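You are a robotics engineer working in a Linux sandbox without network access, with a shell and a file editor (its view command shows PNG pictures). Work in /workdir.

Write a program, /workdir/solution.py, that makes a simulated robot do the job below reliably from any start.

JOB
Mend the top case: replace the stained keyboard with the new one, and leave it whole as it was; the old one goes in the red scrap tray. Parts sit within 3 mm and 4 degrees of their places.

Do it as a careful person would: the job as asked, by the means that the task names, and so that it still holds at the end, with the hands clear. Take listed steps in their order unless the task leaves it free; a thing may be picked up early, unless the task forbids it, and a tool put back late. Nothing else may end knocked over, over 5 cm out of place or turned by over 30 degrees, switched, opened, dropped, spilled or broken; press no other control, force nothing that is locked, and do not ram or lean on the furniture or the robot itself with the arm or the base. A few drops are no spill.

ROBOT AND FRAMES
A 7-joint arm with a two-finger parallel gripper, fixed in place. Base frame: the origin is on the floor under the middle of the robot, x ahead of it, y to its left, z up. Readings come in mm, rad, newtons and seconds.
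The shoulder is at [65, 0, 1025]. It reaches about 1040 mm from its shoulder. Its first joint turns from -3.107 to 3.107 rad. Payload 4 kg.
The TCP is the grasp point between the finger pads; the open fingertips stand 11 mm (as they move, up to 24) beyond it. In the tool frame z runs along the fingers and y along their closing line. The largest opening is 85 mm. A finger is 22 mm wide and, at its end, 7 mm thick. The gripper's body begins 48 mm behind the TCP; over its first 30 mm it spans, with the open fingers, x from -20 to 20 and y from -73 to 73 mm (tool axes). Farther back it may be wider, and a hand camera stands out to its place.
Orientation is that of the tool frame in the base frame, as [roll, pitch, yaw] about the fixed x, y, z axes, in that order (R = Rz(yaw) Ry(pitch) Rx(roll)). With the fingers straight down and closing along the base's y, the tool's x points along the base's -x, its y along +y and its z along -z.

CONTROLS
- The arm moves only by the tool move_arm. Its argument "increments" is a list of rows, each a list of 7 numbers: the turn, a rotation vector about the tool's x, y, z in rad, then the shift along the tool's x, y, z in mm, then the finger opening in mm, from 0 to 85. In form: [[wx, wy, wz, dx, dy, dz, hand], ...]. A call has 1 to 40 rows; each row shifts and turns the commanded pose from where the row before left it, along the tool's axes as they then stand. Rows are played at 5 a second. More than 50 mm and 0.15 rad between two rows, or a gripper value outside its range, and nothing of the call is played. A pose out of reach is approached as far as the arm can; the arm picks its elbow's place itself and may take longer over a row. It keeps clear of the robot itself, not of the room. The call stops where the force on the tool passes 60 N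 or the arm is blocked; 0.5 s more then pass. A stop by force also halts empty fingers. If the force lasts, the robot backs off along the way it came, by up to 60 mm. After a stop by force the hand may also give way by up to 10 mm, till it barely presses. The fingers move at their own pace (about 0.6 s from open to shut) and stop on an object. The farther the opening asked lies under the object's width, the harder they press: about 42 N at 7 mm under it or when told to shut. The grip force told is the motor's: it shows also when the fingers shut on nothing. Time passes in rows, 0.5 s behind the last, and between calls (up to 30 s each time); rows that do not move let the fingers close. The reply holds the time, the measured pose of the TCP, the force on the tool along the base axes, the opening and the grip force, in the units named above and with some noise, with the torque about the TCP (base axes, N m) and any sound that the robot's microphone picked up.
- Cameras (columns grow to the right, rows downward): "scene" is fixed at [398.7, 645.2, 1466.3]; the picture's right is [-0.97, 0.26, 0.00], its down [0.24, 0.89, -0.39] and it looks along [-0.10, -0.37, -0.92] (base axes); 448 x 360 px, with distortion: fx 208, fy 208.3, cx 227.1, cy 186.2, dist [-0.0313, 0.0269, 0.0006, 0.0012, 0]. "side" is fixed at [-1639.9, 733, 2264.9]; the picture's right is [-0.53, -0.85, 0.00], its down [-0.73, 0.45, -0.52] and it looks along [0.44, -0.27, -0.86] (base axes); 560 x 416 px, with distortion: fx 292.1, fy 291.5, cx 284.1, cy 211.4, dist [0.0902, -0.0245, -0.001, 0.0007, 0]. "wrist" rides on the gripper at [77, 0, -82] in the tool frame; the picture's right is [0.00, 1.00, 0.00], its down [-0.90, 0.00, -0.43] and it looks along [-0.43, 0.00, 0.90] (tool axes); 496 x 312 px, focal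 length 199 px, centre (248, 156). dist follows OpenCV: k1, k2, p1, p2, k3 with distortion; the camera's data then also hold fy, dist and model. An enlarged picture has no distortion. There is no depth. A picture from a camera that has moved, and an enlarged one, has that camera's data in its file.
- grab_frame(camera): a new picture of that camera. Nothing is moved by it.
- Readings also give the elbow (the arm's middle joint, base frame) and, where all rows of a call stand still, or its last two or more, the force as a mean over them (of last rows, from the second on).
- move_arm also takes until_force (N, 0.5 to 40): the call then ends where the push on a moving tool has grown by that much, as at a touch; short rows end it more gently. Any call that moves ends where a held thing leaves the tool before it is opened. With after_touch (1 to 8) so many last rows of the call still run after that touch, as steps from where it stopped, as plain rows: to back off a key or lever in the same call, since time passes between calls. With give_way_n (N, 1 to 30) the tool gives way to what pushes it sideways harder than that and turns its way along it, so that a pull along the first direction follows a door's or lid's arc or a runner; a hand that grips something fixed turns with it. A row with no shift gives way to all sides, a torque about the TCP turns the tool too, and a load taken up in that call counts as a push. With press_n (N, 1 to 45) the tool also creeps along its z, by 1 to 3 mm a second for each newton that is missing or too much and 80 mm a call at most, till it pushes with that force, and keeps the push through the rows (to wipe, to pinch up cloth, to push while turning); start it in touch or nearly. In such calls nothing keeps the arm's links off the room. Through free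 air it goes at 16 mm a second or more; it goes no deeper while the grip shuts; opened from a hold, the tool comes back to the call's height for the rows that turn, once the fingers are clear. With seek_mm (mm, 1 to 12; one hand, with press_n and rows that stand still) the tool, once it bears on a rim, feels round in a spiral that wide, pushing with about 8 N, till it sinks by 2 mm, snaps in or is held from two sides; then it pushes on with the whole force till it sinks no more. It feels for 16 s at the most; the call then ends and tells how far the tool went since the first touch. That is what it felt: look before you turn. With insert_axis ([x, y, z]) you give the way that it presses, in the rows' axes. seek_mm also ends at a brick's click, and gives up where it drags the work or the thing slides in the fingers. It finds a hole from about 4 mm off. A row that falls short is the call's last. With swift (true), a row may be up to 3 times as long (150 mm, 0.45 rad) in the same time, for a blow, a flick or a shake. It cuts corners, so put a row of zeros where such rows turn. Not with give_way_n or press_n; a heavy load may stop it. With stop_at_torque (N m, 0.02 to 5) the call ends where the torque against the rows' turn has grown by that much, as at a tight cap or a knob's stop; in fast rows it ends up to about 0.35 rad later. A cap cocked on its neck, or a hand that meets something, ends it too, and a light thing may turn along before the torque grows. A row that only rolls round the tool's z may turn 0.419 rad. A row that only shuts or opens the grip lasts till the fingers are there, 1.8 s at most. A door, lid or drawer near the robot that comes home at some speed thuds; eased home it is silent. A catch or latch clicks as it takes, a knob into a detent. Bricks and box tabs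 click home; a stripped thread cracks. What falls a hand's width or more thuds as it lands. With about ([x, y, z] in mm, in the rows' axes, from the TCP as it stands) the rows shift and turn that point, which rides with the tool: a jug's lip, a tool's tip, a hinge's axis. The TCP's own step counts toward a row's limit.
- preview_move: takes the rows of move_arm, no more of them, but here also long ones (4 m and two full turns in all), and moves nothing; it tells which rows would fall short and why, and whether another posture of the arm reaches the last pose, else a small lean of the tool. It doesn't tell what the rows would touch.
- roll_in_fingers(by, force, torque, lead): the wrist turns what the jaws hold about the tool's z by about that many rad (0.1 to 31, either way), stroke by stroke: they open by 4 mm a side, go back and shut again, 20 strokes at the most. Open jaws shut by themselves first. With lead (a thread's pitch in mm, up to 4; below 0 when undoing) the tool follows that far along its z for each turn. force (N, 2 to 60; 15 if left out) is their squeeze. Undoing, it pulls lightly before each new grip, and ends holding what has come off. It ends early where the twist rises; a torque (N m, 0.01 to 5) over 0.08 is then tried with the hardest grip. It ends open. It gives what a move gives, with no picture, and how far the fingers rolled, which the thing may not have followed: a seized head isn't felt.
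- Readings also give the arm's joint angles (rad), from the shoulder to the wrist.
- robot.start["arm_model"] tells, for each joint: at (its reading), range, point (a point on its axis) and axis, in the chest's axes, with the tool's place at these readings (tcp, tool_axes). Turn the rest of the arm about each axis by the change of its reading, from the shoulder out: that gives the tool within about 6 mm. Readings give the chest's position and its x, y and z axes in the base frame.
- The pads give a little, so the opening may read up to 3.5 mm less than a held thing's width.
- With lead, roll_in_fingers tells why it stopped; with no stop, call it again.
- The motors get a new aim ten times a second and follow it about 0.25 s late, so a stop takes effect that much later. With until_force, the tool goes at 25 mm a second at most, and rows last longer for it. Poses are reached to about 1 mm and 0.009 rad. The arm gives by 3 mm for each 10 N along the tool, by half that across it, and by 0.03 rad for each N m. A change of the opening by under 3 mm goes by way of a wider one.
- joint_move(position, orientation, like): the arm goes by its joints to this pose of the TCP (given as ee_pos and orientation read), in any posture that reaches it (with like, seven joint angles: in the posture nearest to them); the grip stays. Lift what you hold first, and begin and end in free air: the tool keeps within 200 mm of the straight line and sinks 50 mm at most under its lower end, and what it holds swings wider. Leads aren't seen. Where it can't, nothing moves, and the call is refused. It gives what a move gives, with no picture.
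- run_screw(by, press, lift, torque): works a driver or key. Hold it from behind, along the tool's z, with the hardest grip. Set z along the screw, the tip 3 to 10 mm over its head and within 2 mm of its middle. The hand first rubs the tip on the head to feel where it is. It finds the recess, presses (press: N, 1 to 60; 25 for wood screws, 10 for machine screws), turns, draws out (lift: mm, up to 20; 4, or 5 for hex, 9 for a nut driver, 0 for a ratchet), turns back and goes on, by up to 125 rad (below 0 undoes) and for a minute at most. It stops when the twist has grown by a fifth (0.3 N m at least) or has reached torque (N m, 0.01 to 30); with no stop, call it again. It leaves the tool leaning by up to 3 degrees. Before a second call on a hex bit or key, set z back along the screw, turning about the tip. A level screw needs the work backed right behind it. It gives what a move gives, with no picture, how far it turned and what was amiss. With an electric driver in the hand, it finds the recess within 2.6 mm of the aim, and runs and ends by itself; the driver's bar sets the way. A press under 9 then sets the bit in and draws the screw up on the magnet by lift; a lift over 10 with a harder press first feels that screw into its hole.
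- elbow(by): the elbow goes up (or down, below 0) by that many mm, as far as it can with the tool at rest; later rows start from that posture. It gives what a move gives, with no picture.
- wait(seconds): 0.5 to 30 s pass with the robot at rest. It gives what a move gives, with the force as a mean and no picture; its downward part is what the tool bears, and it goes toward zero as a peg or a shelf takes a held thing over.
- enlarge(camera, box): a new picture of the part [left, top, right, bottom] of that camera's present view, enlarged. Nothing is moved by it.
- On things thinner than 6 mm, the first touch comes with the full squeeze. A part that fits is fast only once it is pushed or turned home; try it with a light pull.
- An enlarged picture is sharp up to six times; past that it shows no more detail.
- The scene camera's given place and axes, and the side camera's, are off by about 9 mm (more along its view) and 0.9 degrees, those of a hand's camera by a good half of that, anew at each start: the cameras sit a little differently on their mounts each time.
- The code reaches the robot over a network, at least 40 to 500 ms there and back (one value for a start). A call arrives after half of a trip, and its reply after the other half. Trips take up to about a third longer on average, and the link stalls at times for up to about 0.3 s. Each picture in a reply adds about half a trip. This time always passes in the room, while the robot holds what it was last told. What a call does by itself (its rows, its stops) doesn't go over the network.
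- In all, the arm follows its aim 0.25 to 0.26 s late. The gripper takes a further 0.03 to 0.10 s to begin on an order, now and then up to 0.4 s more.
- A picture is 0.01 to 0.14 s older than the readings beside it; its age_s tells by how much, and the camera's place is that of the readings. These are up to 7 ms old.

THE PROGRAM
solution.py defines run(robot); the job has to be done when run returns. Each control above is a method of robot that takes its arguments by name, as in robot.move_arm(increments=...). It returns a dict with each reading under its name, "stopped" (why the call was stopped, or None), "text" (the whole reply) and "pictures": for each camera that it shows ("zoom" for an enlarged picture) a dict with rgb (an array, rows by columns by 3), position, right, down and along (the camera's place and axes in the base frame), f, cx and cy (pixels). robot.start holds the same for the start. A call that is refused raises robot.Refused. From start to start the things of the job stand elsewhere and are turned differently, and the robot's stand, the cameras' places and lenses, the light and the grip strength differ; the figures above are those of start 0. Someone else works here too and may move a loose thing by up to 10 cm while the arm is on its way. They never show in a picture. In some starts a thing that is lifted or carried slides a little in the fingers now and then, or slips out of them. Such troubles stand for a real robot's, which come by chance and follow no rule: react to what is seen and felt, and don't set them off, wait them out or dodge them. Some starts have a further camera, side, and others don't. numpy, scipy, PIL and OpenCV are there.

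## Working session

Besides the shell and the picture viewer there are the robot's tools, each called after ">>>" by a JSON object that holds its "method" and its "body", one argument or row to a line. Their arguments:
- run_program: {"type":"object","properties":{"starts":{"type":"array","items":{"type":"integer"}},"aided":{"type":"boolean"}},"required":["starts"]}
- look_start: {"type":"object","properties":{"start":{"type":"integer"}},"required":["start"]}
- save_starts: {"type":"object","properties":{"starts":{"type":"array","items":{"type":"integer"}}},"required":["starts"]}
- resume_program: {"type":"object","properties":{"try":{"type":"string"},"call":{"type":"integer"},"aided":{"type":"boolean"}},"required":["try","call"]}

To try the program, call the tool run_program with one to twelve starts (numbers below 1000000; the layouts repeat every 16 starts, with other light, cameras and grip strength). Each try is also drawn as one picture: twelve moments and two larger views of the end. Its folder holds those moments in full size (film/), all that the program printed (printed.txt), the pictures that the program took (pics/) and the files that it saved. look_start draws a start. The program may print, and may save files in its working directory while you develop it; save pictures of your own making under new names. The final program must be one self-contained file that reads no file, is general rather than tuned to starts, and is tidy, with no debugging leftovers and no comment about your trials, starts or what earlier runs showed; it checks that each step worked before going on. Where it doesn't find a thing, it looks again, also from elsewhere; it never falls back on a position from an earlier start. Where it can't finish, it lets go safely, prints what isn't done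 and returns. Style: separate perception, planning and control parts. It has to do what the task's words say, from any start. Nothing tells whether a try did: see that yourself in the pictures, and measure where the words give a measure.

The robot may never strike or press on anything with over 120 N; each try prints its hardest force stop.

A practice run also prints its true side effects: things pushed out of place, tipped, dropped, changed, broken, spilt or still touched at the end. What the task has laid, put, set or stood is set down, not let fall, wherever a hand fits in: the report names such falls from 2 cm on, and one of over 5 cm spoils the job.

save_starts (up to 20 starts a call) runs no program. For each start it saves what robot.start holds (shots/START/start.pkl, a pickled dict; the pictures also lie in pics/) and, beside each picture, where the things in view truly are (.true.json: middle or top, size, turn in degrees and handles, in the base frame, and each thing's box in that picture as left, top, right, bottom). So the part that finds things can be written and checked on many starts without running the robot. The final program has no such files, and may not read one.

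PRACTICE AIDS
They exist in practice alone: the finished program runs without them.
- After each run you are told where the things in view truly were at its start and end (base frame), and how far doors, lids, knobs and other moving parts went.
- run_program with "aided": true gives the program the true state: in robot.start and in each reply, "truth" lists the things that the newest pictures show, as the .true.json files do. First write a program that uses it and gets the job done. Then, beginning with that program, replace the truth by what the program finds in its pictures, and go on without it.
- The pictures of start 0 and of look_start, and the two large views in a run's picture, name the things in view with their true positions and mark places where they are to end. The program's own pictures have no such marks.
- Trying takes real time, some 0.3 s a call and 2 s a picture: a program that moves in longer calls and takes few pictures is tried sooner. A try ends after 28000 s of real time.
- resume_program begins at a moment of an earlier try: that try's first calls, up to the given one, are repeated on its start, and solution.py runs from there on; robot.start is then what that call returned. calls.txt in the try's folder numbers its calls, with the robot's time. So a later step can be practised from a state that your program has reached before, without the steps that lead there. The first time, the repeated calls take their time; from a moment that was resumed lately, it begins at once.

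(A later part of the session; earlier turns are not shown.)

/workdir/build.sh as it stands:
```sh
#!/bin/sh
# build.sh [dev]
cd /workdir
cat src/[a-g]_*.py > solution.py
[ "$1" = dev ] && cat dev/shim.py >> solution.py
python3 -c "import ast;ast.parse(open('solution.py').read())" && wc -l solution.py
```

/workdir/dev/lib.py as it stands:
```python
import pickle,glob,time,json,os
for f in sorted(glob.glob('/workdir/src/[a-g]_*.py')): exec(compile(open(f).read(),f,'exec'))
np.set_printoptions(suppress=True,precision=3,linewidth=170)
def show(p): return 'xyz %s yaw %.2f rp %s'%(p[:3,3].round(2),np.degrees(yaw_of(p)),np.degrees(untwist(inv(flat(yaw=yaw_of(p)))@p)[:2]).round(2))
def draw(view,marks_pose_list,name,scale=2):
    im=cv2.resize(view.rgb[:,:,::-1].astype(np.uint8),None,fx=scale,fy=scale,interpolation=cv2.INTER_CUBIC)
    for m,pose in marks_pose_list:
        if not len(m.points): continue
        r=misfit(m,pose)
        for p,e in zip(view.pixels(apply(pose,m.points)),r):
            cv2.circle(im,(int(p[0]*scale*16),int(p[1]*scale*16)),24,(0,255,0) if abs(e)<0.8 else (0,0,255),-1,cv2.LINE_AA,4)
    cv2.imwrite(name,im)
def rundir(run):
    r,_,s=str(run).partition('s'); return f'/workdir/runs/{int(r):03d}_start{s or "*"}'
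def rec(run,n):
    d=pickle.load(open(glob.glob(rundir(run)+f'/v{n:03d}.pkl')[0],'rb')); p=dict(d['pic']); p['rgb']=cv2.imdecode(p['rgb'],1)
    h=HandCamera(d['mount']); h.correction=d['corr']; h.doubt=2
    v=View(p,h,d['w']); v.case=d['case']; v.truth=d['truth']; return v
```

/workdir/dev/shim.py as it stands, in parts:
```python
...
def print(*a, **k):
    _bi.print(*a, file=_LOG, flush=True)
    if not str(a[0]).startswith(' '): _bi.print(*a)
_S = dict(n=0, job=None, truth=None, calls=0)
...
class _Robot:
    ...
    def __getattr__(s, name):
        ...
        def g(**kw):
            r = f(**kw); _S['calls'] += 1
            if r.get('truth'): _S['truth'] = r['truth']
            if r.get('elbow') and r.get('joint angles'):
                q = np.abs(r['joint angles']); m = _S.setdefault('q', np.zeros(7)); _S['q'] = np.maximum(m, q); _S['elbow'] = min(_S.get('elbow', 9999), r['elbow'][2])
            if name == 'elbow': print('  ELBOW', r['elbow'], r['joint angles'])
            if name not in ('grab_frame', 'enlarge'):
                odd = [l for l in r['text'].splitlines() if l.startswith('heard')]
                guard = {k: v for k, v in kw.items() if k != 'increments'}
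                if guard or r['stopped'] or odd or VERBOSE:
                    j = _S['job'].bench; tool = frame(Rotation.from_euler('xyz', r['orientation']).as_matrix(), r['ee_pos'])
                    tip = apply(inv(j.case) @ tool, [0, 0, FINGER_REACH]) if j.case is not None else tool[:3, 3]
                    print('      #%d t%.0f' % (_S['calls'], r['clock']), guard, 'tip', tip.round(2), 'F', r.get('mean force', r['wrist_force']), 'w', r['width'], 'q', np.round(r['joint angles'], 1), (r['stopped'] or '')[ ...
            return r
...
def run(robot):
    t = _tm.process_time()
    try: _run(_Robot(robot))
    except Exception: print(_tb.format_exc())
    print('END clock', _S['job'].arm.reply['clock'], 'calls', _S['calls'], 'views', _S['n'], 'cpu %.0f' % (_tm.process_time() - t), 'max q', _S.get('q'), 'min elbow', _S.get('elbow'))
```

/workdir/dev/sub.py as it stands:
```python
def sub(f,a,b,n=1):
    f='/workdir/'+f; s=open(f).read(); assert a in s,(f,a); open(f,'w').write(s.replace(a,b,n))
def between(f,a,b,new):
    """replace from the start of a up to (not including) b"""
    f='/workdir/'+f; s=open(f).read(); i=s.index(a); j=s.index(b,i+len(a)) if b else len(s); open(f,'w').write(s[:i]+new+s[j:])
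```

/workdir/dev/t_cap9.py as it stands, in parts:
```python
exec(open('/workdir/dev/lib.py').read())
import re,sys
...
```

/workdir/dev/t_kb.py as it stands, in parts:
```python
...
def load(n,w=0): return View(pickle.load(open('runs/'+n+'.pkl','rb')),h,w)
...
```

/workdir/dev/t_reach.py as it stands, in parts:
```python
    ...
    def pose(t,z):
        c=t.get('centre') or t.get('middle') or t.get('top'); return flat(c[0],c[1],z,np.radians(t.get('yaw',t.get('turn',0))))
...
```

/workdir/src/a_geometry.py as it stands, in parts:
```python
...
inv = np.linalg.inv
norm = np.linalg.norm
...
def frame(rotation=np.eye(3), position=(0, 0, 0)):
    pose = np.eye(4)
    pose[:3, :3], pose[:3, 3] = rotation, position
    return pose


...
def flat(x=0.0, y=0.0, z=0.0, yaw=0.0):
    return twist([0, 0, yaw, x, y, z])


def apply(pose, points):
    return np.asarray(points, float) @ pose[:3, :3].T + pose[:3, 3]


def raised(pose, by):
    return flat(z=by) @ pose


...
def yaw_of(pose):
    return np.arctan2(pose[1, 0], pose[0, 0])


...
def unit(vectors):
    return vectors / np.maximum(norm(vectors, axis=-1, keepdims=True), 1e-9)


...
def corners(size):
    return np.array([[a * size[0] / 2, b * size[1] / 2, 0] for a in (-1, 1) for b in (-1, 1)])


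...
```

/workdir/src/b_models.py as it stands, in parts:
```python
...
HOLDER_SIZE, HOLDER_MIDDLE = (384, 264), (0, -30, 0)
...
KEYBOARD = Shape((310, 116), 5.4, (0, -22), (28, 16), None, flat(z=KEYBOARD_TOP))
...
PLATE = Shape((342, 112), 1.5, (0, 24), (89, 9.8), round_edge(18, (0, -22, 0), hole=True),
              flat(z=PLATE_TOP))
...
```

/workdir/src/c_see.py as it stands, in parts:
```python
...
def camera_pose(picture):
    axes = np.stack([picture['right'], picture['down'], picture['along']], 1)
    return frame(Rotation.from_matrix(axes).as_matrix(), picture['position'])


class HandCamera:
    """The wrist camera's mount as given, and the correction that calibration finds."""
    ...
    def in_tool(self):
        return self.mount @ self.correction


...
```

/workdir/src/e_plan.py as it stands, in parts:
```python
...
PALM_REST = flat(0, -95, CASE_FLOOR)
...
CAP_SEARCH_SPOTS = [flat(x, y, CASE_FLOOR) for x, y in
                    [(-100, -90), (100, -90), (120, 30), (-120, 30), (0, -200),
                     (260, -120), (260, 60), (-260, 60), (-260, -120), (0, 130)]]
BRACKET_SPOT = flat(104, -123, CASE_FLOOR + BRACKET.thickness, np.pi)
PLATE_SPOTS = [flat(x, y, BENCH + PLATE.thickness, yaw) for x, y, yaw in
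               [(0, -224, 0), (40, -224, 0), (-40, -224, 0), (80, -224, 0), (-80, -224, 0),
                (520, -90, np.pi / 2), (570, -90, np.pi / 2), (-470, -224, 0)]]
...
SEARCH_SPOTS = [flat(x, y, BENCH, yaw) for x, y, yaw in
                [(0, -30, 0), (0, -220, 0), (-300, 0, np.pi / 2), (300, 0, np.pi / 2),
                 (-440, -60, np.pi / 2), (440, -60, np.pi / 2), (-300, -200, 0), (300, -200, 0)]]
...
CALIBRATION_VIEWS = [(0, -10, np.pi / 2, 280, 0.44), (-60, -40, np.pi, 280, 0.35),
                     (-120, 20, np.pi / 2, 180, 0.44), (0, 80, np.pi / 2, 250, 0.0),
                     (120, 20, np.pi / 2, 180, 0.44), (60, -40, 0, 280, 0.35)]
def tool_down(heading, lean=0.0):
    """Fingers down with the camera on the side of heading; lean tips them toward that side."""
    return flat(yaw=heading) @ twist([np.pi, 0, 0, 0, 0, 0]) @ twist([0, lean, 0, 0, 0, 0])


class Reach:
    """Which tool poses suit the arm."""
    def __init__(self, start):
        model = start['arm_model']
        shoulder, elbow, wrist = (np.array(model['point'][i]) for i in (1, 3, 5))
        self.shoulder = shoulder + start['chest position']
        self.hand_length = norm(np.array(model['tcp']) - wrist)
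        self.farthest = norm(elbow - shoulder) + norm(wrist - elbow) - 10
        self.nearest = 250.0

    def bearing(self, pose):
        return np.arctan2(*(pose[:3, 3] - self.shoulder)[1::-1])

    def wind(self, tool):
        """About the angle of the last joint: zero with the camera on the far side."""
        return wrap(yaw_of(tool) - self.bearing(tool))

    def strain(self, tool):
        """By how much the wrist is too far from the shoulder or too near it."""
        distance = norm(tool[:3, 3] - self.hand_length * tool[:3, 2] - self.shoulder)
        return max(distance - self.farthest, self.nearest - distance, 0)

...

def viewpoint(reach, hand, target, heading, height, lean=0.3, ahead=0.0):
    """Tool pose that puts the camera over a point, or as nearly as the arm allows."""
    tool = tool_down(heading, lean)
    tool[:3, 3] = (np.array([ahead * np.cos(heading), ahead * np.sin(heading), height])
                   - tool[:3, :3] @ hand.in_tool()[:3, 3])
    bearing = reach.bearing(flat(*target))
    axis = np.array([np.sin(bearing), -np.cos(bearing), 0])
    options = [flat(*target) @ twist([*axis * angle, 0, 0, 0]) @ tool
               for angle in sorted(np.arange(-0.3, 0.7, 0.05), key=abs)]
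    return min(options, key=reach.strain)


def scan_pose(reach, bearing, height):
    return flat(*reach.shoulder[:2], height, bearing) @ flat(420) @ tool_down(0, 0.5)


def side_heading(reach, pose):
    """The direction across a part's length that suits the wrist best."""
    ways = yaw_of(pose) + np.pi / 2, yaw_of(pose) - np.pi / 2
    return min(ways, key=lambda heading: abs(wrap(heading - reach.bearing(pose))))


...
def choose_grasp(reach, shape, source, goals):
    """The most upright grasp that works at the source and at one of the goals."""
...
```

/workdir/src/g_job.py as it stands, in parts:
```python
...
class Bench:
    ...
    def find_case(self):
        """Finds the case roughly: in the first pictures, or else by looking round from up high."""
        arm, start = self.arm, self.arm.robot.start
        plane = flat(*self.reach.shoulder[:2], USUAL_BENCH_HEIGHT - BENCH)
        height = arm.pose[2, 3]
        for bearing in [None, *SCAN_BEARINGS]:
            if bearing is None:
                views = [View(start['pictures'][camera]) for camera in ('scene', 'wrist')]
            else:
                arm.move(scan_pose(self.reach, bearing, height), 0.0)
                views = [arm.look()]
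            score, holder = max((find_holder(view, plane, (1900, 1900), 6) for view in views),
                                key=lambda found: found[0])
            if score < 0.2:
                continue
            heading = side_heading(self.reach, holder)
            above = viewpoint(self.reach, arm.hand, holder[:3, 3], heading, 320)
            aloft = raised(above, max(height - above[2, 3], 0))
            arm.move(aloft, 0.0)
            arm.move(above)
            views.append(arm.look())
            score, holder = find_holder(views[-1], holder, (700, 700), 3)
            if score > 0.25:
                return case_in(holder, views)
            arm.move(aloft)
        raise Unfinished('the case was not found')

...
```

```bash
cd /workdir && cp dev/final_v1.py solution.py; cat runs/026_start2005/pics/167_wrist.json | head -30 | tr '\n' ' '; echo; grep -n "plain" -B12 -A40 runs/027_start2005/log.txt | grep "#\|plain" | cut -c1-150 | head -60; echo; for d in runs/027*; do echo $d; grep "#" $d/log.txt | sed 's/.*#\([0-9]*\) .*tip \(\[[^]]*\]\).* q \(\[[^]]*\]\).*/\1 \2 \3/' | tr -d '[]' | awk '$6<0.35' ; done
```

```text
{"position": [407.5, -65.2, 941.7], "right": [-0.0001, -1.0, -0.0056], "down": [-0.9803, -0.0011, 0.1977], "along": [-0.1977, 0.0055, -0.9803], "f": 198.6, "cx": 248.0, "cy": 156.0, "age_s": 0.027}
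106-      #122 t174 {'until_force': 4} tip [ 101.89 -116.85   18.5 ] F [-0.8, 1.0, 0.2] w 12.0 q [-0.   0.5  0.2  2.2 -0.2  0.5  2. ]  
107-      #123 t174 {} tip [ 101.99 -116.75   18.7 ] F [0.3, 0.8, -0.6] w 12.0 q [-0.   0.5  0.2  2.2 -0.2  0.5  2. ]  
108-      #124 t177 {'until_force': 4} tip [ 102.59 -116.05    5.2 ] F [0.1, 0.2, -0.5] w 12.0 q [-0.   0.6  0.2  2.2 -0.2  0.4  2. ] stopped in row 9
110-      #125 t178 {} tip [ 102.59 -116.05    5.2 ] F [-0.19, -0.1, 0.1] w 15.9 q [-0.   0.6  0.2  2.2 -0.2  0.4  2. ]  
111-      #126 t179 {} tip [ 102.59 -116.05    5.2 ] F [0.03, -0.07, -0.02] w 24.1 q [-0.   0.6  0.2  2.2 -0.2  0.4  2. ]  
112-      #127 t180 {} tip [ 103.09 -116.4    44.1 ] F [0.1, -0.7, -0.3] w 24.1 q [-0.   0.5  0.2  2.1 -0.2  0.5  2. ]  
113-      #128 t186 {} tip [ 103.28 -164.64   70.62] F [0.1, -0.3, 0.0] w 0.1 q [ 0.   0.3  0.4  2.5 -0.8  0.3  1.1]  
117-      #130 t189 {} tip [  -2.95 -256.11  149.53] F [0.5, 0.5, -0.1] w 0.1 q [-0.3 -0.2 -0.5  2.5 -0.1  0.6 -0.1]  
118:  v36 plain True [   0.  -211.    -8.5] y0.00 rp[0. 0.]
120-      #132 t194 {} tip [-1.68 26.18 44.1 ] F [0.0, -0.5, 1.2] w 28.1 q [-0.2  0.8 -0.5  1.6  0.5  0.9  1.1]  
121-      #133 t195 {} tip [ 0.63 22.58 35.1 ] F [0.7, -0.8, -0.7] w 28.1 q [-0.2  0.8 -0.5  1.7  0.5  0.8  1.1]  
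122-      #134 t196 {} tip [-0.02 23.87 35.6 ] F [-0.3, 0.4, 0.1] w 28.1 q [-0.2  0.8 -0.5  1.7  0.5  0.8  1.1]  
123-      #135 t197 {} tip [-0.1  23.58 35.3 ] F [-0.1, 0.0, -0.3] w 28.1 q [-0.2  0.8 -0.5  1.7  0.5  0.8  1.1]  
124-      #136 t199 {'until_force': 4} tip [ 0.1  23.38 15.9 ] F [-0.1, -0.7, -0.3] w 28.1 q [-0.2  0.8 -0.5  1.7  0.5  0.8  1.1]  
125-      #137 t201 {'until_force': 3.0} tip [ 0.2  23.95  9.8 ] F [0.6, 0.0, 1.2] w 28.1 q [-0.2  0.8 -0.5  1.7  0.5  0.8  1.1] stopped in row 7: the
126-      #138 t202 {'press_n': 3.0} tip [ 0.2  24.03  9.7 ] F [-1.02, -0.35, 2.94] w 28.1 q [-0.2  0.8 -0.5  1.7  0.5  0.8  1.1]  
127-      #139 t204 {} tip [ 0.2  23.93  9.7 ] F [0.7, 0.0, 1.8] w 28.1 q [-0.2  0.8 -0.5  1.7  0.5  0.8  1.1]  
128-      #140 t204 {} tip [ 0.2  23.93  9.8 ] F [0.8, -0.1, 0.6] w 28.1 q [-0.2  0.8 -0.5  1.7  0.5  0.8  1.1]  
129-      #141 t206 {} tip [-0.5  25.02 10.6 ] F [0.4, -0.1, 0.6] w 28.1 q [-0.2  0.8 -0.5  1.7  0.5  0.8  1.1]  
130-      #142 t207 {} tip [ 0.3  23.53 11.7 ] F [-0.2, 0.1, -0.1] w 28.1 q [-0.2  0.8 -0.5  1.7  0.5  0.8  1.1]  
131-      #143 t208 {} tip [ 0.1  23.62 11.7 ] F [-0.17, 0.28, 0.34] w 11.7 q [-0.2  0.8 -0.5  1.7  0.5  0.8  1.1]  
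132-      #144 t210 {'until_force': 15} tip [ 0.   23.32 23.1 ] F [-0.5, 0.0, -0.2] w 11.7 q [-0.2  0.8 -0.5  1.7  0.5  0.8  1.1]  
133-      #145 t211 {'until_force': 15} tip [-0.4  23.93 34.3 ] F [-0.5, 0.9, -1.4] w 11.7 q [-0.2  0.8 -0.5  1.7  0.5  0.8  1.1]  
136-      #147 t212 {} tip [ 0.93 22.88 33.7 ] F [0.0, -0.1, -1.1] w 11.7 q [-0.2  0.8 -0.5  1.7  0.5  0.8  1.1]  
138-      #149 t216 {} tip [   1.28 -198.77   33.5 ] F [0.2, 0.2, -1.0] w 11.7 q [-0.2  0.4 -0.5  2.4  0.5  0.4  0.9]  
140-      #151 t218 {} tip [  -0.41 -201.17   34.1 ] F [0.0, -0.7, -0.2] w 11.7 q [-0.2  0.4 -0.5  2.4  0.5  0.4  0.9]  
141-      #152 t220 {'until_force': 4} tip [  -1.62 -200.9     5.6 ] F [-0.6, 0.8, -1.4] w 11.7 q [-0.1  0.5 -0.3  2.4  0.6  0.3  0.8]  
142-      #153 t222 {} tip [  -1.02 -200.67    6.6 ] F [0.5, 0.5, -1.2] w 11.7 q [-0.1  0.5 -0.3  2.4  0.6  0.3  0.8]  
143-      #154 t223 {} tip [  -0.02 -200.02    6.1 ] F [0.5, -1.1, -0.9] w 11.7 q [-0.1  0.5 -0.3  2.4  0.6  0.3  0.8]  
144-      #155 t225 {'until_force': 4} tip [   0.18 -200.3    -6.8 ] F [-0.3, 0.7, -1.2] w 11.7 q [-0.   0.6 -0.3  2.4  0.7  0.2  0.7] stopped in row 
146-      #156 t226 {} tip [   0.16 -200.25   -6.8 ] F [-0.11, 0.01, -0.15] w 16.3 q [-0.   0.6 -0.3  2.4  0.7  0.2  0.7]  
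147-      #157 t227 {} tip [   0.16 -200.25   -6.8 ] F [-0.02, 0.01, -0.05] w 24.3 q [-0.   0.6 -0.3  2.4  0.7  0.2  0.7]  
148-      #158 t229 {} tip [   0.61 -202.     45.6 ] F [-0.6, 0.9, 0.2] w 24.3 q [-0.3  0.4 -0.5  2.4  0.5  0.4  0.9]  
149-      #159 t234 {} tip [  -4.97 -252.48  147.87] F [0.2, 0.4, -0.1] w 0.0 q [-0.3 -0.2 -0.5  2.5 -0.1  0.6 -0.2]  
152-      #161 t237 {} tip [ -0.1  -45.46 111.95] F [0.3, -0.4, -0.2] w 0.0 q [-0.2  0.3 -0.4  2.1  0.5  0.4 -0.6]  
153-      #163 t241 {} tip [-254.27   -0.35  147.35] F [0.1, -0.3, -1.2] w 0.0 q [-0.2  0.8 -1.   1.5  0.5  1.   0.7]  
155-      #165 t247 {} tip [-273.46    6.44  147.27] F [-0.3, -0.1, 0.5] w 0.0 q [-0.1  0.9 -1.   1.4  0.5  1.   0.7]  
158-      #167 t255 {} tip [254.69   3.43 168.86] F [0.0, 0.8, 0.0] w 0.0 q [-0.2  0.5  0.   1.6  0.3  1.  -1.5]  

runs/027_start2003
1  450.3  -10.9 1016.8  0.   0.   0.1  2.  -0.   0.8  0. 
2 448.6 -10.6 969.9  0.   0.1  0.1  2.1 -0.   0.7  0.1
4  -0.06 -33.69 149.64  0.   0.2  0.1  2.2 -0.1  0.3  0.1
48   -2.64 -141.46  106.47  0.6  0.2  0.7  2.5 -0.5  0.3  0.6
66   -1.93 -139.52  107.32  0.6  0.2  0.7  2.5 -0.5  0.3  0.6
87   -2.51 -141.05  105.94  0.6  0.2  0.7  2.5 -0.5  0.3  0.6
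110   -0.51 -140.72  108.72  0.6  0.2  0.8  2.5 -0.5  0.3  0.6
135  104.04 -167.62   68.93 -0.4  0.3  0.2  2.5 -1.   0.2  1.5
137   -1.01 -245.05  149.83  0.3 -0.2  0.3  2.5  0.1  0.7 -0. 
160   -0.02 -245.33  148.63  0.4 -0.2  0.4  2.5  0.1  0.7 -0.1
162  -0.61 -44.82 113.02  0.3  0.3  0.4  2.2 -0.3  0.4  0.4
205   -0.43 -137.75  109.94  0.4  0.1  0.5  2.4 -0.3  0.3  0.4
242  -0.38 -44.36 161.81  0.5  0.2  0.6  2.1 -0.3  0.6  0.3
244   -0.35 -138.82  109.02  0.4  0.1  0.5  2.4 -0.4  0.3  0.4
246    1.39 -244.83  146.73  0.5 -0.2  0.5  2.5  0.1  0.7 -0.1
276  -0.41 -42.16 165.01  0.1  0.2  0.2  2.1 -0.1  0.6  0.1
278  103.85 -168.32   69.13 -0.7  0.3 -0.2  2.5 -0.6  0.1  1.1
314   -0.37 -138.66  107.01  0.1  0.1  0.2  2.4 -0.2  0.3  0.2
401  -1.43 -43.5  154.73  0.2  0.2  0.3  2.1 -0.1  0.5  0.1
runs/027_start2005
1  448.2   42.6 1093.9  0.3 -0.   0.1  1.8  0.1  1.1 -0.2
2 448.8  44.1 968.2  0.3  0.1  0.1  2.1  0.   0.7 -0.2
4   0.11 -34.56 152.85  0.2  0.2  0.1  2.2  0.1  0.3 -0.2
50   -0.2  -140.38  104.61  0.9  0.2  0.9  2.5 -0.5  0.3  0.3
68   -0.67 -138.41  105.44  0.9  0.2  0.9  2.4 -0.4  0.3  0.3
88   -1.2  -142.14  105.66  0.9  0.2  0.9  2.5 -0.4  0.3  0.3
104    0.27 -141.01  106.94  0.9  0.2  0.9  2.5 -0.4  0.3  0.3
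128  103.28 -164.64   70.62  0.   0.3  0.4  2.5 -0.8  0.3  1.1
130   -2.95 -256.11  149.53 -0.3 -0.2 -0.5  2.5 -0.1  0.6 -0.1
159   -4.97 -252.48  147.87 -0.3 -0.2 -0.5  2.5 -0.1  0.6 -0.2
161  -0.1  -45.46 111.95 -0.2  0.3 -0.4  2.1  0.5  0.4 -0.6
202   -1.47 -139.44  109.06 -0.2  0.2 -0.4  2.4  0.4  0.3 -0.6
241  -2.13 -44.37 162.05 -0.3  0.3 -0.6  2.1  0.3  0.6 -0.5
243   -0.32 -141.48  105.21 -0.2  0.2 -0.4  2.4  0.5  0.3 -0.7
245   -5.32 -255.19  147.09 -0.2 -0.2 -0.5  2.5 -0.   0.6 -0.2
277   0.84 -45.74 164.16  0.1  0.2 -0.   2.1  0.1  0.6 -0.2
279  102.38 -164.68   68.66 -0.4  0.3 -0.2  2.5 -0.1  0.2  0.4
318   -0.54 -140.76  105.32  0.3  0.1  0.1  2.4  0.2  0.3 -0.3
403  -0.4  -46.42 152.67  0.2  0.2  0.1  2.1  0.   0.5 -0.2
```

```bash
cd /workdir && python3 - <<'E'
import pickle,glob,numpy as np
np.set_printoptions(suppress=True,precision=2,linewidth=170)
for f in sorted(glob.glob('shots/*/start.pkl'),key=lambda f:int(f.split('/')[1])):
    s=pickle.load(open(f,'rb')); print(f.split('/')[1],np.array(s['joint angles']),s['ee_pos'],s['orientation'],s['chest position'])
s=pickle.load(open('shots/0/start.pkl','rb')); print({k:(np.array(v) if k!='names' else v) for k,v in s['arm_model'].items()}); print(s.keys())
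E
grep -h "max q" runs/0{17,18,19,20,21,22,23,24}*/printed.txt | sed 's/.*max q//' 
```

```text
0 [ 1.53  0.2  -0.35  1.5   0.07  1.46  1.26] [-33.6, 374.8, 1093.2] [3.142, 0.0, -3.14] [-0.2, -0.0, 1024.9]
1 [-0.35  0.33 -0.95  1.62  0.27  1.33  2.5 ] [420.3, 137.9, 1042.8] [-3.141, 0.002, -3.141] [0.0, 0.1, 1024.8]
2 [ 1.35  0.37 -0.01  1.58  0.    1.19  1.78] [151.6, 434.4, 991.7] [-3.142, 0.0, -3.141] [-0.0, 0.0, 1024.8]
3 [-0.74  0.31  0.05  1.6  -0.02  1.24 -2.35] [362.5, -298.2, 1013.5] [-3.142, 0.0, 3.141] [0.1, -0.1, 1024.9]
4 [ 0.7   0.43 -0.14  1.45  0.06  1.27  2.3 ] [392.1, 336.9, 1005.2] [3.142, 0.0, -3.141] [0.0, 0.1, 1024.7]
5 [ 0.93  0.3  -0.02  1.58  0.01  1.26  2.19] [306.2, 343.0, 1021.3] [-3.142, 0.0, -3.141] [-0.0, -0.0, 1024.7]
6 [ 1.09  0.37 -0.01  1.54  0.01  1.23  2.04] [262.4, 400.9, 1003.3] [-3.142, 0.0, -3.141] [0.0, 0.1, 1024.8]
7 [ 0.85  0.29 -0.04  1.6   0.01  1.25  2.25] [327.3, 322.9, 1017.9] [-3.141, 0.0, 3.141] [-0.0, -0.1, 1024.7]
8 [ 0.93  0.33 -0.03  1.4   0.01  1.41  2.19] [318.5, 362.0, 1065.1] [3.141, 0.0, -3.141] [0.0, 0.1, 1024.7]
9 [ 0.85  0.3  -0.04  1.62  0.01  1.22  2.26] [327.8, 322.4, 1009.5] [-3.142, 0.0, -3.141] [0.1, -0.1, 1024.8]
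10 [ 1.43  0.37 -0.07  1.51  0.02  1.27  1.64] [102.0, 448.4, 1014.7] [-3.141, 0.0, -3.141] [-0.2, 0.1, 1024.8]
11 [ 1.49  0.33 -0.04  1.48  0.01  1.34  1.61] [81.1, 439.2, 1041.4] [3.142, 0.0, 3.142] [0.1, -0.0, 1024.9]
12 [-0.56  0.44 -1.22  1.44  0.41  1.55  2.51] [450.8, 90.4, 1094.1] [-3.141, 0.0, 3.141] [-0.1, -0.1, 1024.8]
13 [ 0.32  0.48 -0.39  1.3   0.18  1.39  2.44] [477.2, 259.7, 1034.6] [-3.142, 0.0, 3.141] [0.1, -0.1, 1024.7]
14 [ 0.84  0.44 -0.02  1.48  0.01  1.22  2.27] [369.1, 360.7, 988.9] [3.14, 0.0, -3.141] [-0.1, -0.3, 1024.9]
15 [ 0.37  0.31 -0.3   1.35  0.09  1.5   2.48] [423.1, 238.5, 1093.8] [3.142, 0.0, -3.141] [-0.0, 0.1, 1025.0]
{'at': array([ 1.53,  0.2 , -0.35,  1.5 ,  0.07,  1.46,  1.26]), 'range': array([[-3.05,  3.05],
       [-2.2 ,  2.2 ],
       [-3.05,  3.05],
       [ 0.03,  2.53],
       [-3.05,  3.05],
       [-2.04,  2.04],
       [-3.05,  3.05]]), 'point': array([[  60. ,    0. , -128.4],
       [  65.4,   -0.2,    0. ],
       [  73.5,   40.4,  206.4],
       [  69.1,   79.3,  413.2],
       [  -0.7,  274.4,  389.9],
       [ -33.2,  374.5,  377.9],
       [ -33.4,  374.6,  210.5]]), 'axis': array([[ 0.  ,  0.  ,  1.  ],
       [-1.  ,  0.04,  0.  ],
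       [-0.01, -0.19, -0.98],
       [-0.95, -0.3 ,  0.07],
       [ 0.31, -0.95,  0.11],
       [-0.95, -0.31, -0.  ],
       [ 0.  , -0.  ,  1.  ]]), 'slides': array([False, False, False, False, False, False, False]), 'tcp': array([-33.4, 374.7,  68.4]), 'tool_axes': array([[-1., -0.,  0.],
       [-0.,  1.,  0.],
       [ 0.,  0., -1.]])}
dict_keys(['stopped', 'text', 'clock', 'ee_pos', 'orientation', 'wrist_force', 'wrist_torque', 'width', 'finger_force', 'joint angles', 'elbow', 'chest position', 'chest axes', 'pictures', 'arm_model'])
 [2.   1.12 0.96 2.39 0.59 1.37 1.58] min elbow 1201.5
 [1.68 1.67 2.05 2.53 2.4  2.05 3.06] min elbow 988.0
 [1.91 1.45 0.96 2.04 0.86 2.07 1.82] min elbow 1074.5
 [1.24 1.09 1.28 2.48 1.03 1.59 1.93] min elbow 1220.8
 [1.61 1.11 1.25 2.38 0.82 1.36 1.96] min elbow 1210.2
 [1.45 1.3  1.21 2.28 0.91 1.46 2.04] min elbow 1139.3
 [1.52 1.26 1.11 2.28 0.62 1.45 1.79] min elbow 1151.7
 [1.49 1.1  1.26 2.38 0.75 1.3  1.92] min elbow 1210.3
 [1.74 1.33 1.14 2.29 0.87 1.39 1.71] min elbow 1123.4
 [1.07 0.98 1.44 2.48 0.77 1.17 1.96] min elbow 1257.5
 [1.63 1.17 1.26 2.34 0.76 1.42 1.79] min elbow 1187.8
 [1.39 1.3  1.46 2.47 0.73 1.49 1.86] min elbow 1132.7
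 [1.59 1.33 1.2  2.27 0.73 1.59 1.75] min elbow 1119.7
 [1.17 0.98 1.54 2.5  0.95 1.16 2.18] min elbow 1255.1
 [1.98 1.26 1.28 2.31 1.16 1.49 1.88] min elbow 1148.7
 [2.07 1.44 1.3  2.29 0.85 1.58 1.76] min elbow 1078.1
 [1.8  1.27 1.22 2.27 1.11 1.52 2.01] min elbow 1145.8
 [1.64 1.3  1.13 2.45 0.76 1.5  1.63] min elbow 1137.0
 [1.57 1.26 1.17 2.25 0.69 1.48 1.87] min elbow 1151.5
 [1.45 0.97 1.21 2.5  0.69 1.19 1.6 ] min elbow 1262.8
 [1.88 1.04 1.26 2.48 0.63 1.28 1.68] min elbow 1234.1
 [1.7  1.33 1.2  2.28 0.97 1.4  2.06] min elbow 1122.0
 [1.62 1.26 1.25 2.27 0.73 1.48 1.87] min elbow 1151.0
 [1.79 1.3  1.15 2.38 1.04 1.49 1.73] min elbow 1136.1
 [1.57 0.98 1.22 2.48 0.62 1.18 1.83] min elbow 1255.9
 [1.65 1.26 1.24 2.27 0.79 1.48 1.94] min elbow 1148.6
```

```bash
cd /workdir && cat > /tmp/e.py <<'E'
import sys; sys.path.insert(0,'/workdir/dev')
from sub import *
f='src/e_plan.py'
sub(f,'''        self.hand_length = norm(np.array(model['tcp']) - wrist)
        self.farthest = norm(elbow - shoulder) + norm(wrist - elbow) - 10
        self.nearest = 250.0
''','''        self.upper_arm, self.forearm = norm(elbow - shoulder), norm(wrist - elbow)
        self.hand_length = norm(np.array(model['tcp']) - wrist)
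        self.nearest, self.farthest = 250.0, self.upper_arm + self.forearm - 10
''')
between(f,'    def strain(self, tool):','def viewpoint','''    def strain(self, tool, least_bend=0.2):
        """By how much the wrist is out of its range, or the shoulder or the wrist too straight.

        A joint that passes through its straight position can leave the arm in a mirrored
        posture, from which the next joints run into their ends.
        """
        span = tool[:3, 3] - self.hand_length * tool[:3, 2] - self.shoulder
        length = np.clip(norm(span), self.nearest, self.farthest)

        def bend(direction, link, other):
            return (np.arccos(unit(span) @ direction)
                    - np.arccos((length ** 2 + link ** 2 - other ** 2) / (2 * length * link)))

        straightest = min(bend([0, 0, 1], self.upper_arm, self.forearm),
                          bend(tool[:3, 2], self.forearm, self.upper_arm))
        return abs(norm(span) - length) + length * max(least_bend - straightest, 0)

    def allows(self, tool):
        return self.strain(tool, 0) == 0 and abs(self.wind(tool)) < 2.6


''')
between(f,'def viewpoint','    bearing = reach.bearing(flat(*target))','''def viewpoint(reach, hand, target, heading, height, lean=0.3):
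    """Tool pose that puts the camera over a point, or as nearly as the arm allows."""
    tool = tool_down(heading, lean)
    tool[:3, 3] = [0, 0, height] - tool[:3, :3] @ hand.in_tool()[:3, 3]
''')
sub(f,'np.arange(-0.3, 0.7, 0.05)','np.arange(-0.7, 0.7, 0.05)')
sub(f,'flat(420) @ tool_down(0, 0.5)','flat(520) @ tool_down(0, 0.4)')
f='src/g_job.py'
sub(f,'''            above = viewpoint(self.reach, arm.hand, holder[:3, 3], heading, 320)
            aloft = raised(above, max(height - above[2, 3], 0))
''','''            aloft, above = (viewpoint(self.reach, arm.hand, holder[:3, 3], heading, rise)
                            for rise in (max(height + 60 - holder[2, 3], 320), 320))
''')
E
grep -n "ahead" src/*.py; python3 /tmp/e.py
cat > dev/t_view.py <<'E'
exec(open('/workdir/dev/lib.py').read())
def bends(R,tool):
    span = tool[:3, 3] - R.hand_length * tool[:3, 2] - R.shoulder; L=min(norm(span),R.farthest)
    b=lambda d,l,o: np.arccos(unit(span) @ d)-np.arccos(np.clip((L**2+l**2-o**2)/(2*L*l),-1,1))
    return b([0,0,1],R.upper_arm,R.forearm), b(tool[:3,2],R.forearm,R.upper_arm)
seen=set()
for n in range(16):
    s=pickle.load(open(f'/workdir/shots/{n}/start.pkl','rb'))
    T=[t for f in glob.glob(f'/workdir/shots/{n}/pics/*.true.json') for t in (lambda j: j if isinstance(j,list) else j.get('things',[]))(json.load(open(f))) if t['name']=='backing plate']
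    if not T: print(n,'no truth'); continue
    c=T[0].get('centre') or T[0].get('middle'); yaw=T[0].get('yaw',T[0].get('turn'))
    case=flat(c[0],c[1],750,np.radians(yaw)); R=Reach(s)
    tool0=frame(Rotation.from_euler('xyz',s['orientation']).as_matrix(),s['ee_pos'])
    hand=HandCamera(inv(tool0)@camera_pose(s['pictures']['wrist']))
    def vp(p,heading,h,lean=0.3):
        t=viewpoint(R,hand,p,heading,h,lean); cam=(t@hand.in_tool())[:3,3]-p
        out=np.array([np.cos(R.bearing(flat(*p))),np.sin(R.bearing(flat(*p))),0])
        tilt=-np.arctan2(cam@out,cam[2]); tip=apply(inv(case)@t,corners((22,0))+[0,0,24])[:,2].min()
        return t,'%.2f%s%s'%(tilt,'!%.0f'%R.strain(t) if R.strain(t)>0 else '','(tip%.0f)'%tip if tip<45 else '')
    ov=lambda pose,h=280: vp(pose[:3,3],side_heading(R,pose),h)
    holder=case@flat(*HOLDER_MIDDLE); al,txt=ov(holder,max(tool0[2,3]+60-750,320))
    path=[frame(Rotation.from_rotvec(u*Rotation.from_matrix(al[:3,:3]@tool0[:3,:3].T).as_rotvec()).as_matrix()@tool0[:3,:3],tool0[:3,3]*(1-u)+al[:3,3]*u) for u in np.linspace(0,1,15)]
    print(n,np.round(c[:2]),'start lean %.2f'%bends(R,tool0)[0],'aloft',txt,'z %.0f/%.0f'%(al[2,3],tool0[2,3]),'scan',np.round(bends(R,scan_pose(R,0,tool0[2,3])),2))
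    key=tuple(np.round(np.array(c[:2])/10))
    if key in seen: continue
    seen.add(key)
    print('   above',ov(holder,320)[1],'cal',[vp(apply(case,[x,y,0]),yaw_of(case)+hd,h,l)[1] for x,y,hd,h,l in CALIBRATION_VIEWS],'palm',ov(case@PALM_REST,230)[1],'bracket',ov(case@BRACKET_SPOT,190)[1],'plate',ov(case@PLATE_SPOTS[0])[1],'kb',ov(case@KEYBOARD.seat,230)[1])
    print('   search',' '.join(ov(case@p)[1] for p in SEARCH_SPOTS),'| small',' '.join(ov(case@p,190)[1] for p in SEARCH_SPOTS))
    print('   caps',' '.join(vp(apply(case@p,[0,0,11]),yaw_of(case)+np.pi/2,170)[1] for p in CAP_SEARCH_SPOTS))
    g=choose_grasp(R,PLATE,case@PLATE.seat,[case@PLATE_SPOTS[0]]); print('   plate grasp',g[0][:3,2].round(2),np.round(bends(R,g[1]@g[0]),2))
E
python3 dev/t_view.py
```

```text
src/e_plan.py:67:def viewpoint(reach, hand, target, heading, height, lean=0.3, ahead=0.0):
src/e_plan.py:70:    tool[:3, 3] = (np.array([ahead * np.cos(heading), ahead * np.sin(heading), height])
0 [413. 470.] start lean 0.18 aloft 0.00 z 1052/1093 scan [0.22 0.99]
   above 0.00 cal ['0.00', '0.00', '0.00', '0.00', '-0.05', '0.00'] palm 0.00 bracket 0.00 plate -0.20 kb 0.00
   search 0.00 -0.20 0.00 0.00 0.00 0.00 0.00 0.00 | small 0.00 -0.10 0.00 0.00 0.00 0.00 0.00 0.00
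   caps 0.00 0.00 0.00 0.00 -0.10 0.00 0.00 0.00 0.00 0.00
   plate grasp [ 0.  0. -1.] [0.65 0.44]
1 [525.  90.] start lean 0.21 aloft -0.15 z 1007/1043 scan [0.25 0.83]
   above -0.10 cal ['0.00', '0.00', '-0.05', '0.00', '-0.15', '0.00'] palm -0.10 bracket -0.10 plate -0.40 kb 0.00
   search 0.00 -0.40 0.00 0.00 0.00 0.00 0.00 -0.20 | small -0.05 -0.25 0.00 0.00 0.00 0.00 0.00 -0.05
   caps 0.00 -0.10 0.00 0.00 -0.20 -0.05 0.00 0.00 0.00 0.00
   plate grasp [ 0.  0. -1.] [0.55 0.21]
2 [449. 506.] start lean 0.37 aloft 0.00 z 969/992 scan [0.3  0.67]
   above 0.00 cal ['0.00', '0.00', '0.00', '0.00', '0.00', '0.00'] palm 0.00 bracket 0.00 plate -0.10 kb 0.00
   search 0.00 -0.10 0.00 0.00 0.00 0.00 0.00 0.00 | small 0.00 -0.05 0.00 0.00 0.00 0.00 0.00 0.00
   caps 0.00 0.00 0.00 0.00 -0.05 0.00 0.00 0.00 0.00 0.00
   plate grasp [ 0.  0. -1.] [0.71 0.55]
3 [525. -10.] start lean 0.31 aloft -0.15 z 977/1014 scan [0.27 0.74]
   above -0.15 cal ['-0.05', '0.00', '-0.10', '0.00', '-0.10', '0.00'] palm -0.15 bracket -0.05 plate -0.45 kb 0.00
   search -0.05 -0.45 0.00 0.00 0.00 0.00 0.00 0.00 | small -0.05 -0.30 0.00 0.00 0.00 0.00 0.00 0.00
   caps -0.10 -0.05 0.00 0.00 -0.25 0.00 0.00 0.00 0.00 0.00
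   plate grasp [ 0. -0. -1.] [0.54 0.17]
4 [414. 470.] start lean 0.42 aloft 0.00 z 969/1005 scan [0.28 0.71]
5 [525.  40.] start lean 0.30 aloft -0.15 z 985/1021 scan [0.27 0.76]
   above -0.15 cal ['-0.05', '0.00', '-0.10', '0.00', '-0.15', '0.00'] palm -0.15 bracket -0.10 plate -0.45 kb 0.00
   search -0.05 -0.45 0.00 0.00 0.00 0.00 0.00 -0.10 | small -0.05 -0.30 0.00 0.00 0.00 0.00 0.00 0.00
   caps -0.05 -0.10 0.00 0.00 -0.25 0.00 0.00 0.00 0.00 0.00
   plate grasp [ 0.  0. -1.] [0.53 0.16]
6 [484. 470.] start lean 0.37 aloft 0.00 z 969/1003 scan [0.28 0.71]
   above 0.00 cal ['0.00', '0.00', '0.00', '0.00', '0.00', '0.00'] palm 0.00 bracket 0.00 plate -0.15 kb 0.00
   search 0.00 -0.10 0.00 0.00 0.00 0.00 0.00 0.00 | small 0.00 -0.10 0.00 0.00 0.00 0.00 0.00 0.00
   caps 0.00 0.00 0.00 0.00 -0.05 0.00 0.00 0.00 0.00 0.00
   plate grasp [ 0.  0. -1.] [0.7  0.54]
7 [484. 400.] start lean 0.29 aloft 0.00 z 977/1018 scan [0.27 0.75]
   above 0.00 cal ['0.00', '0.00', '0.00', '0.00', '0.00', '0.00'] palm 0.00 bracket 0.00 plate -0.25 kb 0.00
   search 0.00 -0.25 0.00 0.00 0.00 0.00 0.00 0.00 | small 0.00 -0.10 0.00 0.00 0.00 0.00 0.00 0.00
   caps 0.00 0.00 0.00 0.00 -0.10 0.00 0.00 0.00 0.00 0.00
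   plate grasp [ 0. -0. -1.] [0.64 0.43]
8 [484. 470.] start lean 0.32 aloft 0.00 z 1024/1065 scan [0.23 0.9 ]
9 [449. 364.] start lean 0.30 aloft 0.00 z 969/1010 scan [0.28 0.73]
   above 0.00 cal ['0.00', '0.00', '-0.05', '0.00', '-0.05', '0.00'] palm 0.00 bracket 0.00 plate -0.35 kb 0.00
   search 0.00 -0.35 0.00 0.00 0.00 0.00 0.00 0.00 | small 0.00 -0.15 0.00 0.00 0.00 0.00 0.00 0.00
   caps -0.05 0.00 0.00 0.00 -0.15 0.00 0.00 0.00 0.00 0.00
   plate grasp [ 0. -0. -1.] [0.59 0.32]
10 [378. 435.] start lean 0.37 aloft 0.00 z 974/1015 scan [0.27 0.74]
   above 0.00 cal ['0.00', '0.00', '0.00', '0.00', '-0.10', '0.00'] palm 0.00 bracket -0.05 plate -0.30 kb 0.00
   search 0.00 -0.30 0.00 0.00 0.00 0.00 0.00 -0.10 | small 0.00 -0.15 0.00 0.00 0.00 0.00 0.00 -0.05
   caps 0.00 -0.05 0.00 0.00 -0.10 0.00 0.00 0.00 0.00 0.00
   plate grasp [ 0.  0. -1.] [0.6  0.34]
11 [484. 400.] start lean 0.32 aloft 0.00 z 1000/1041 scan [0.25 0.83]
12 [378. 506.] start lean 0.22 aloft 0.00 z 1053/1094 scan [0.22 0.99]
   above 0.00 cal ['0.00', '0.00', '0.00', '0.00', '-0.05', '0.00'] palm 0.00 bracket 0.00 plate -0.15 kb 0.00
   search 0.00 -0.15 0.00 0.00 0.00 0.00 0.00 -0.05 | small 0.00 -0.05 0.00 0.00 0.00 0.00 0.00 -0.05
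   caps 0.00 0.00 0.00 0.00 -0.05 0.00 0.00 0.00 0.00 0.00
   plate grasp [ 0.  0. -1.] [0.67 0.49]
13 [484. 470.] start lean 0.45 aloft 0.00 z 994/1035 scan [0.25 0.81]
14 [484. 400.] start lean 0.44 aloft 0.00 z 969/989 scan [0.3  0.66]
15 [378. 506.] start lean 0.29 aloft 0.00 z 1053/1094 scan [0.22 0.99]
```

```bash
cd /workdir && cat > /tmp/e.py <<'E'
import sys; sys.path.insert(0,'/workdir/dev')
from sub import *
sub('src/g_job.py','max(height + 60 - holder[2, 3], 320)','max(height + 100 - holder[2, 3], 320)')
f='dev/shim.py'
sub(f,"            if name == 'elbow'","                _S['low'] = np.minimum(_S.get('low', 9), np.array(r['joint angles'])[[1, 5]])\n                if 'out of reach' in r['text']: print('SHORT #%d' % _S['calls'], r['joint angles'], [l[:160] for l in r['text'].splitlines() if 'out of reach' in l])\n            if name == 'elbow'")
sub(f,"'min elbow', _S.get('elbow'))","'min elbow', _S.get('elbow'), 'min q2 q6', _S.get('low'))")
E
python3 /tmp/e.py; ./build.sh dev
```

```text
1669 solution.py
```

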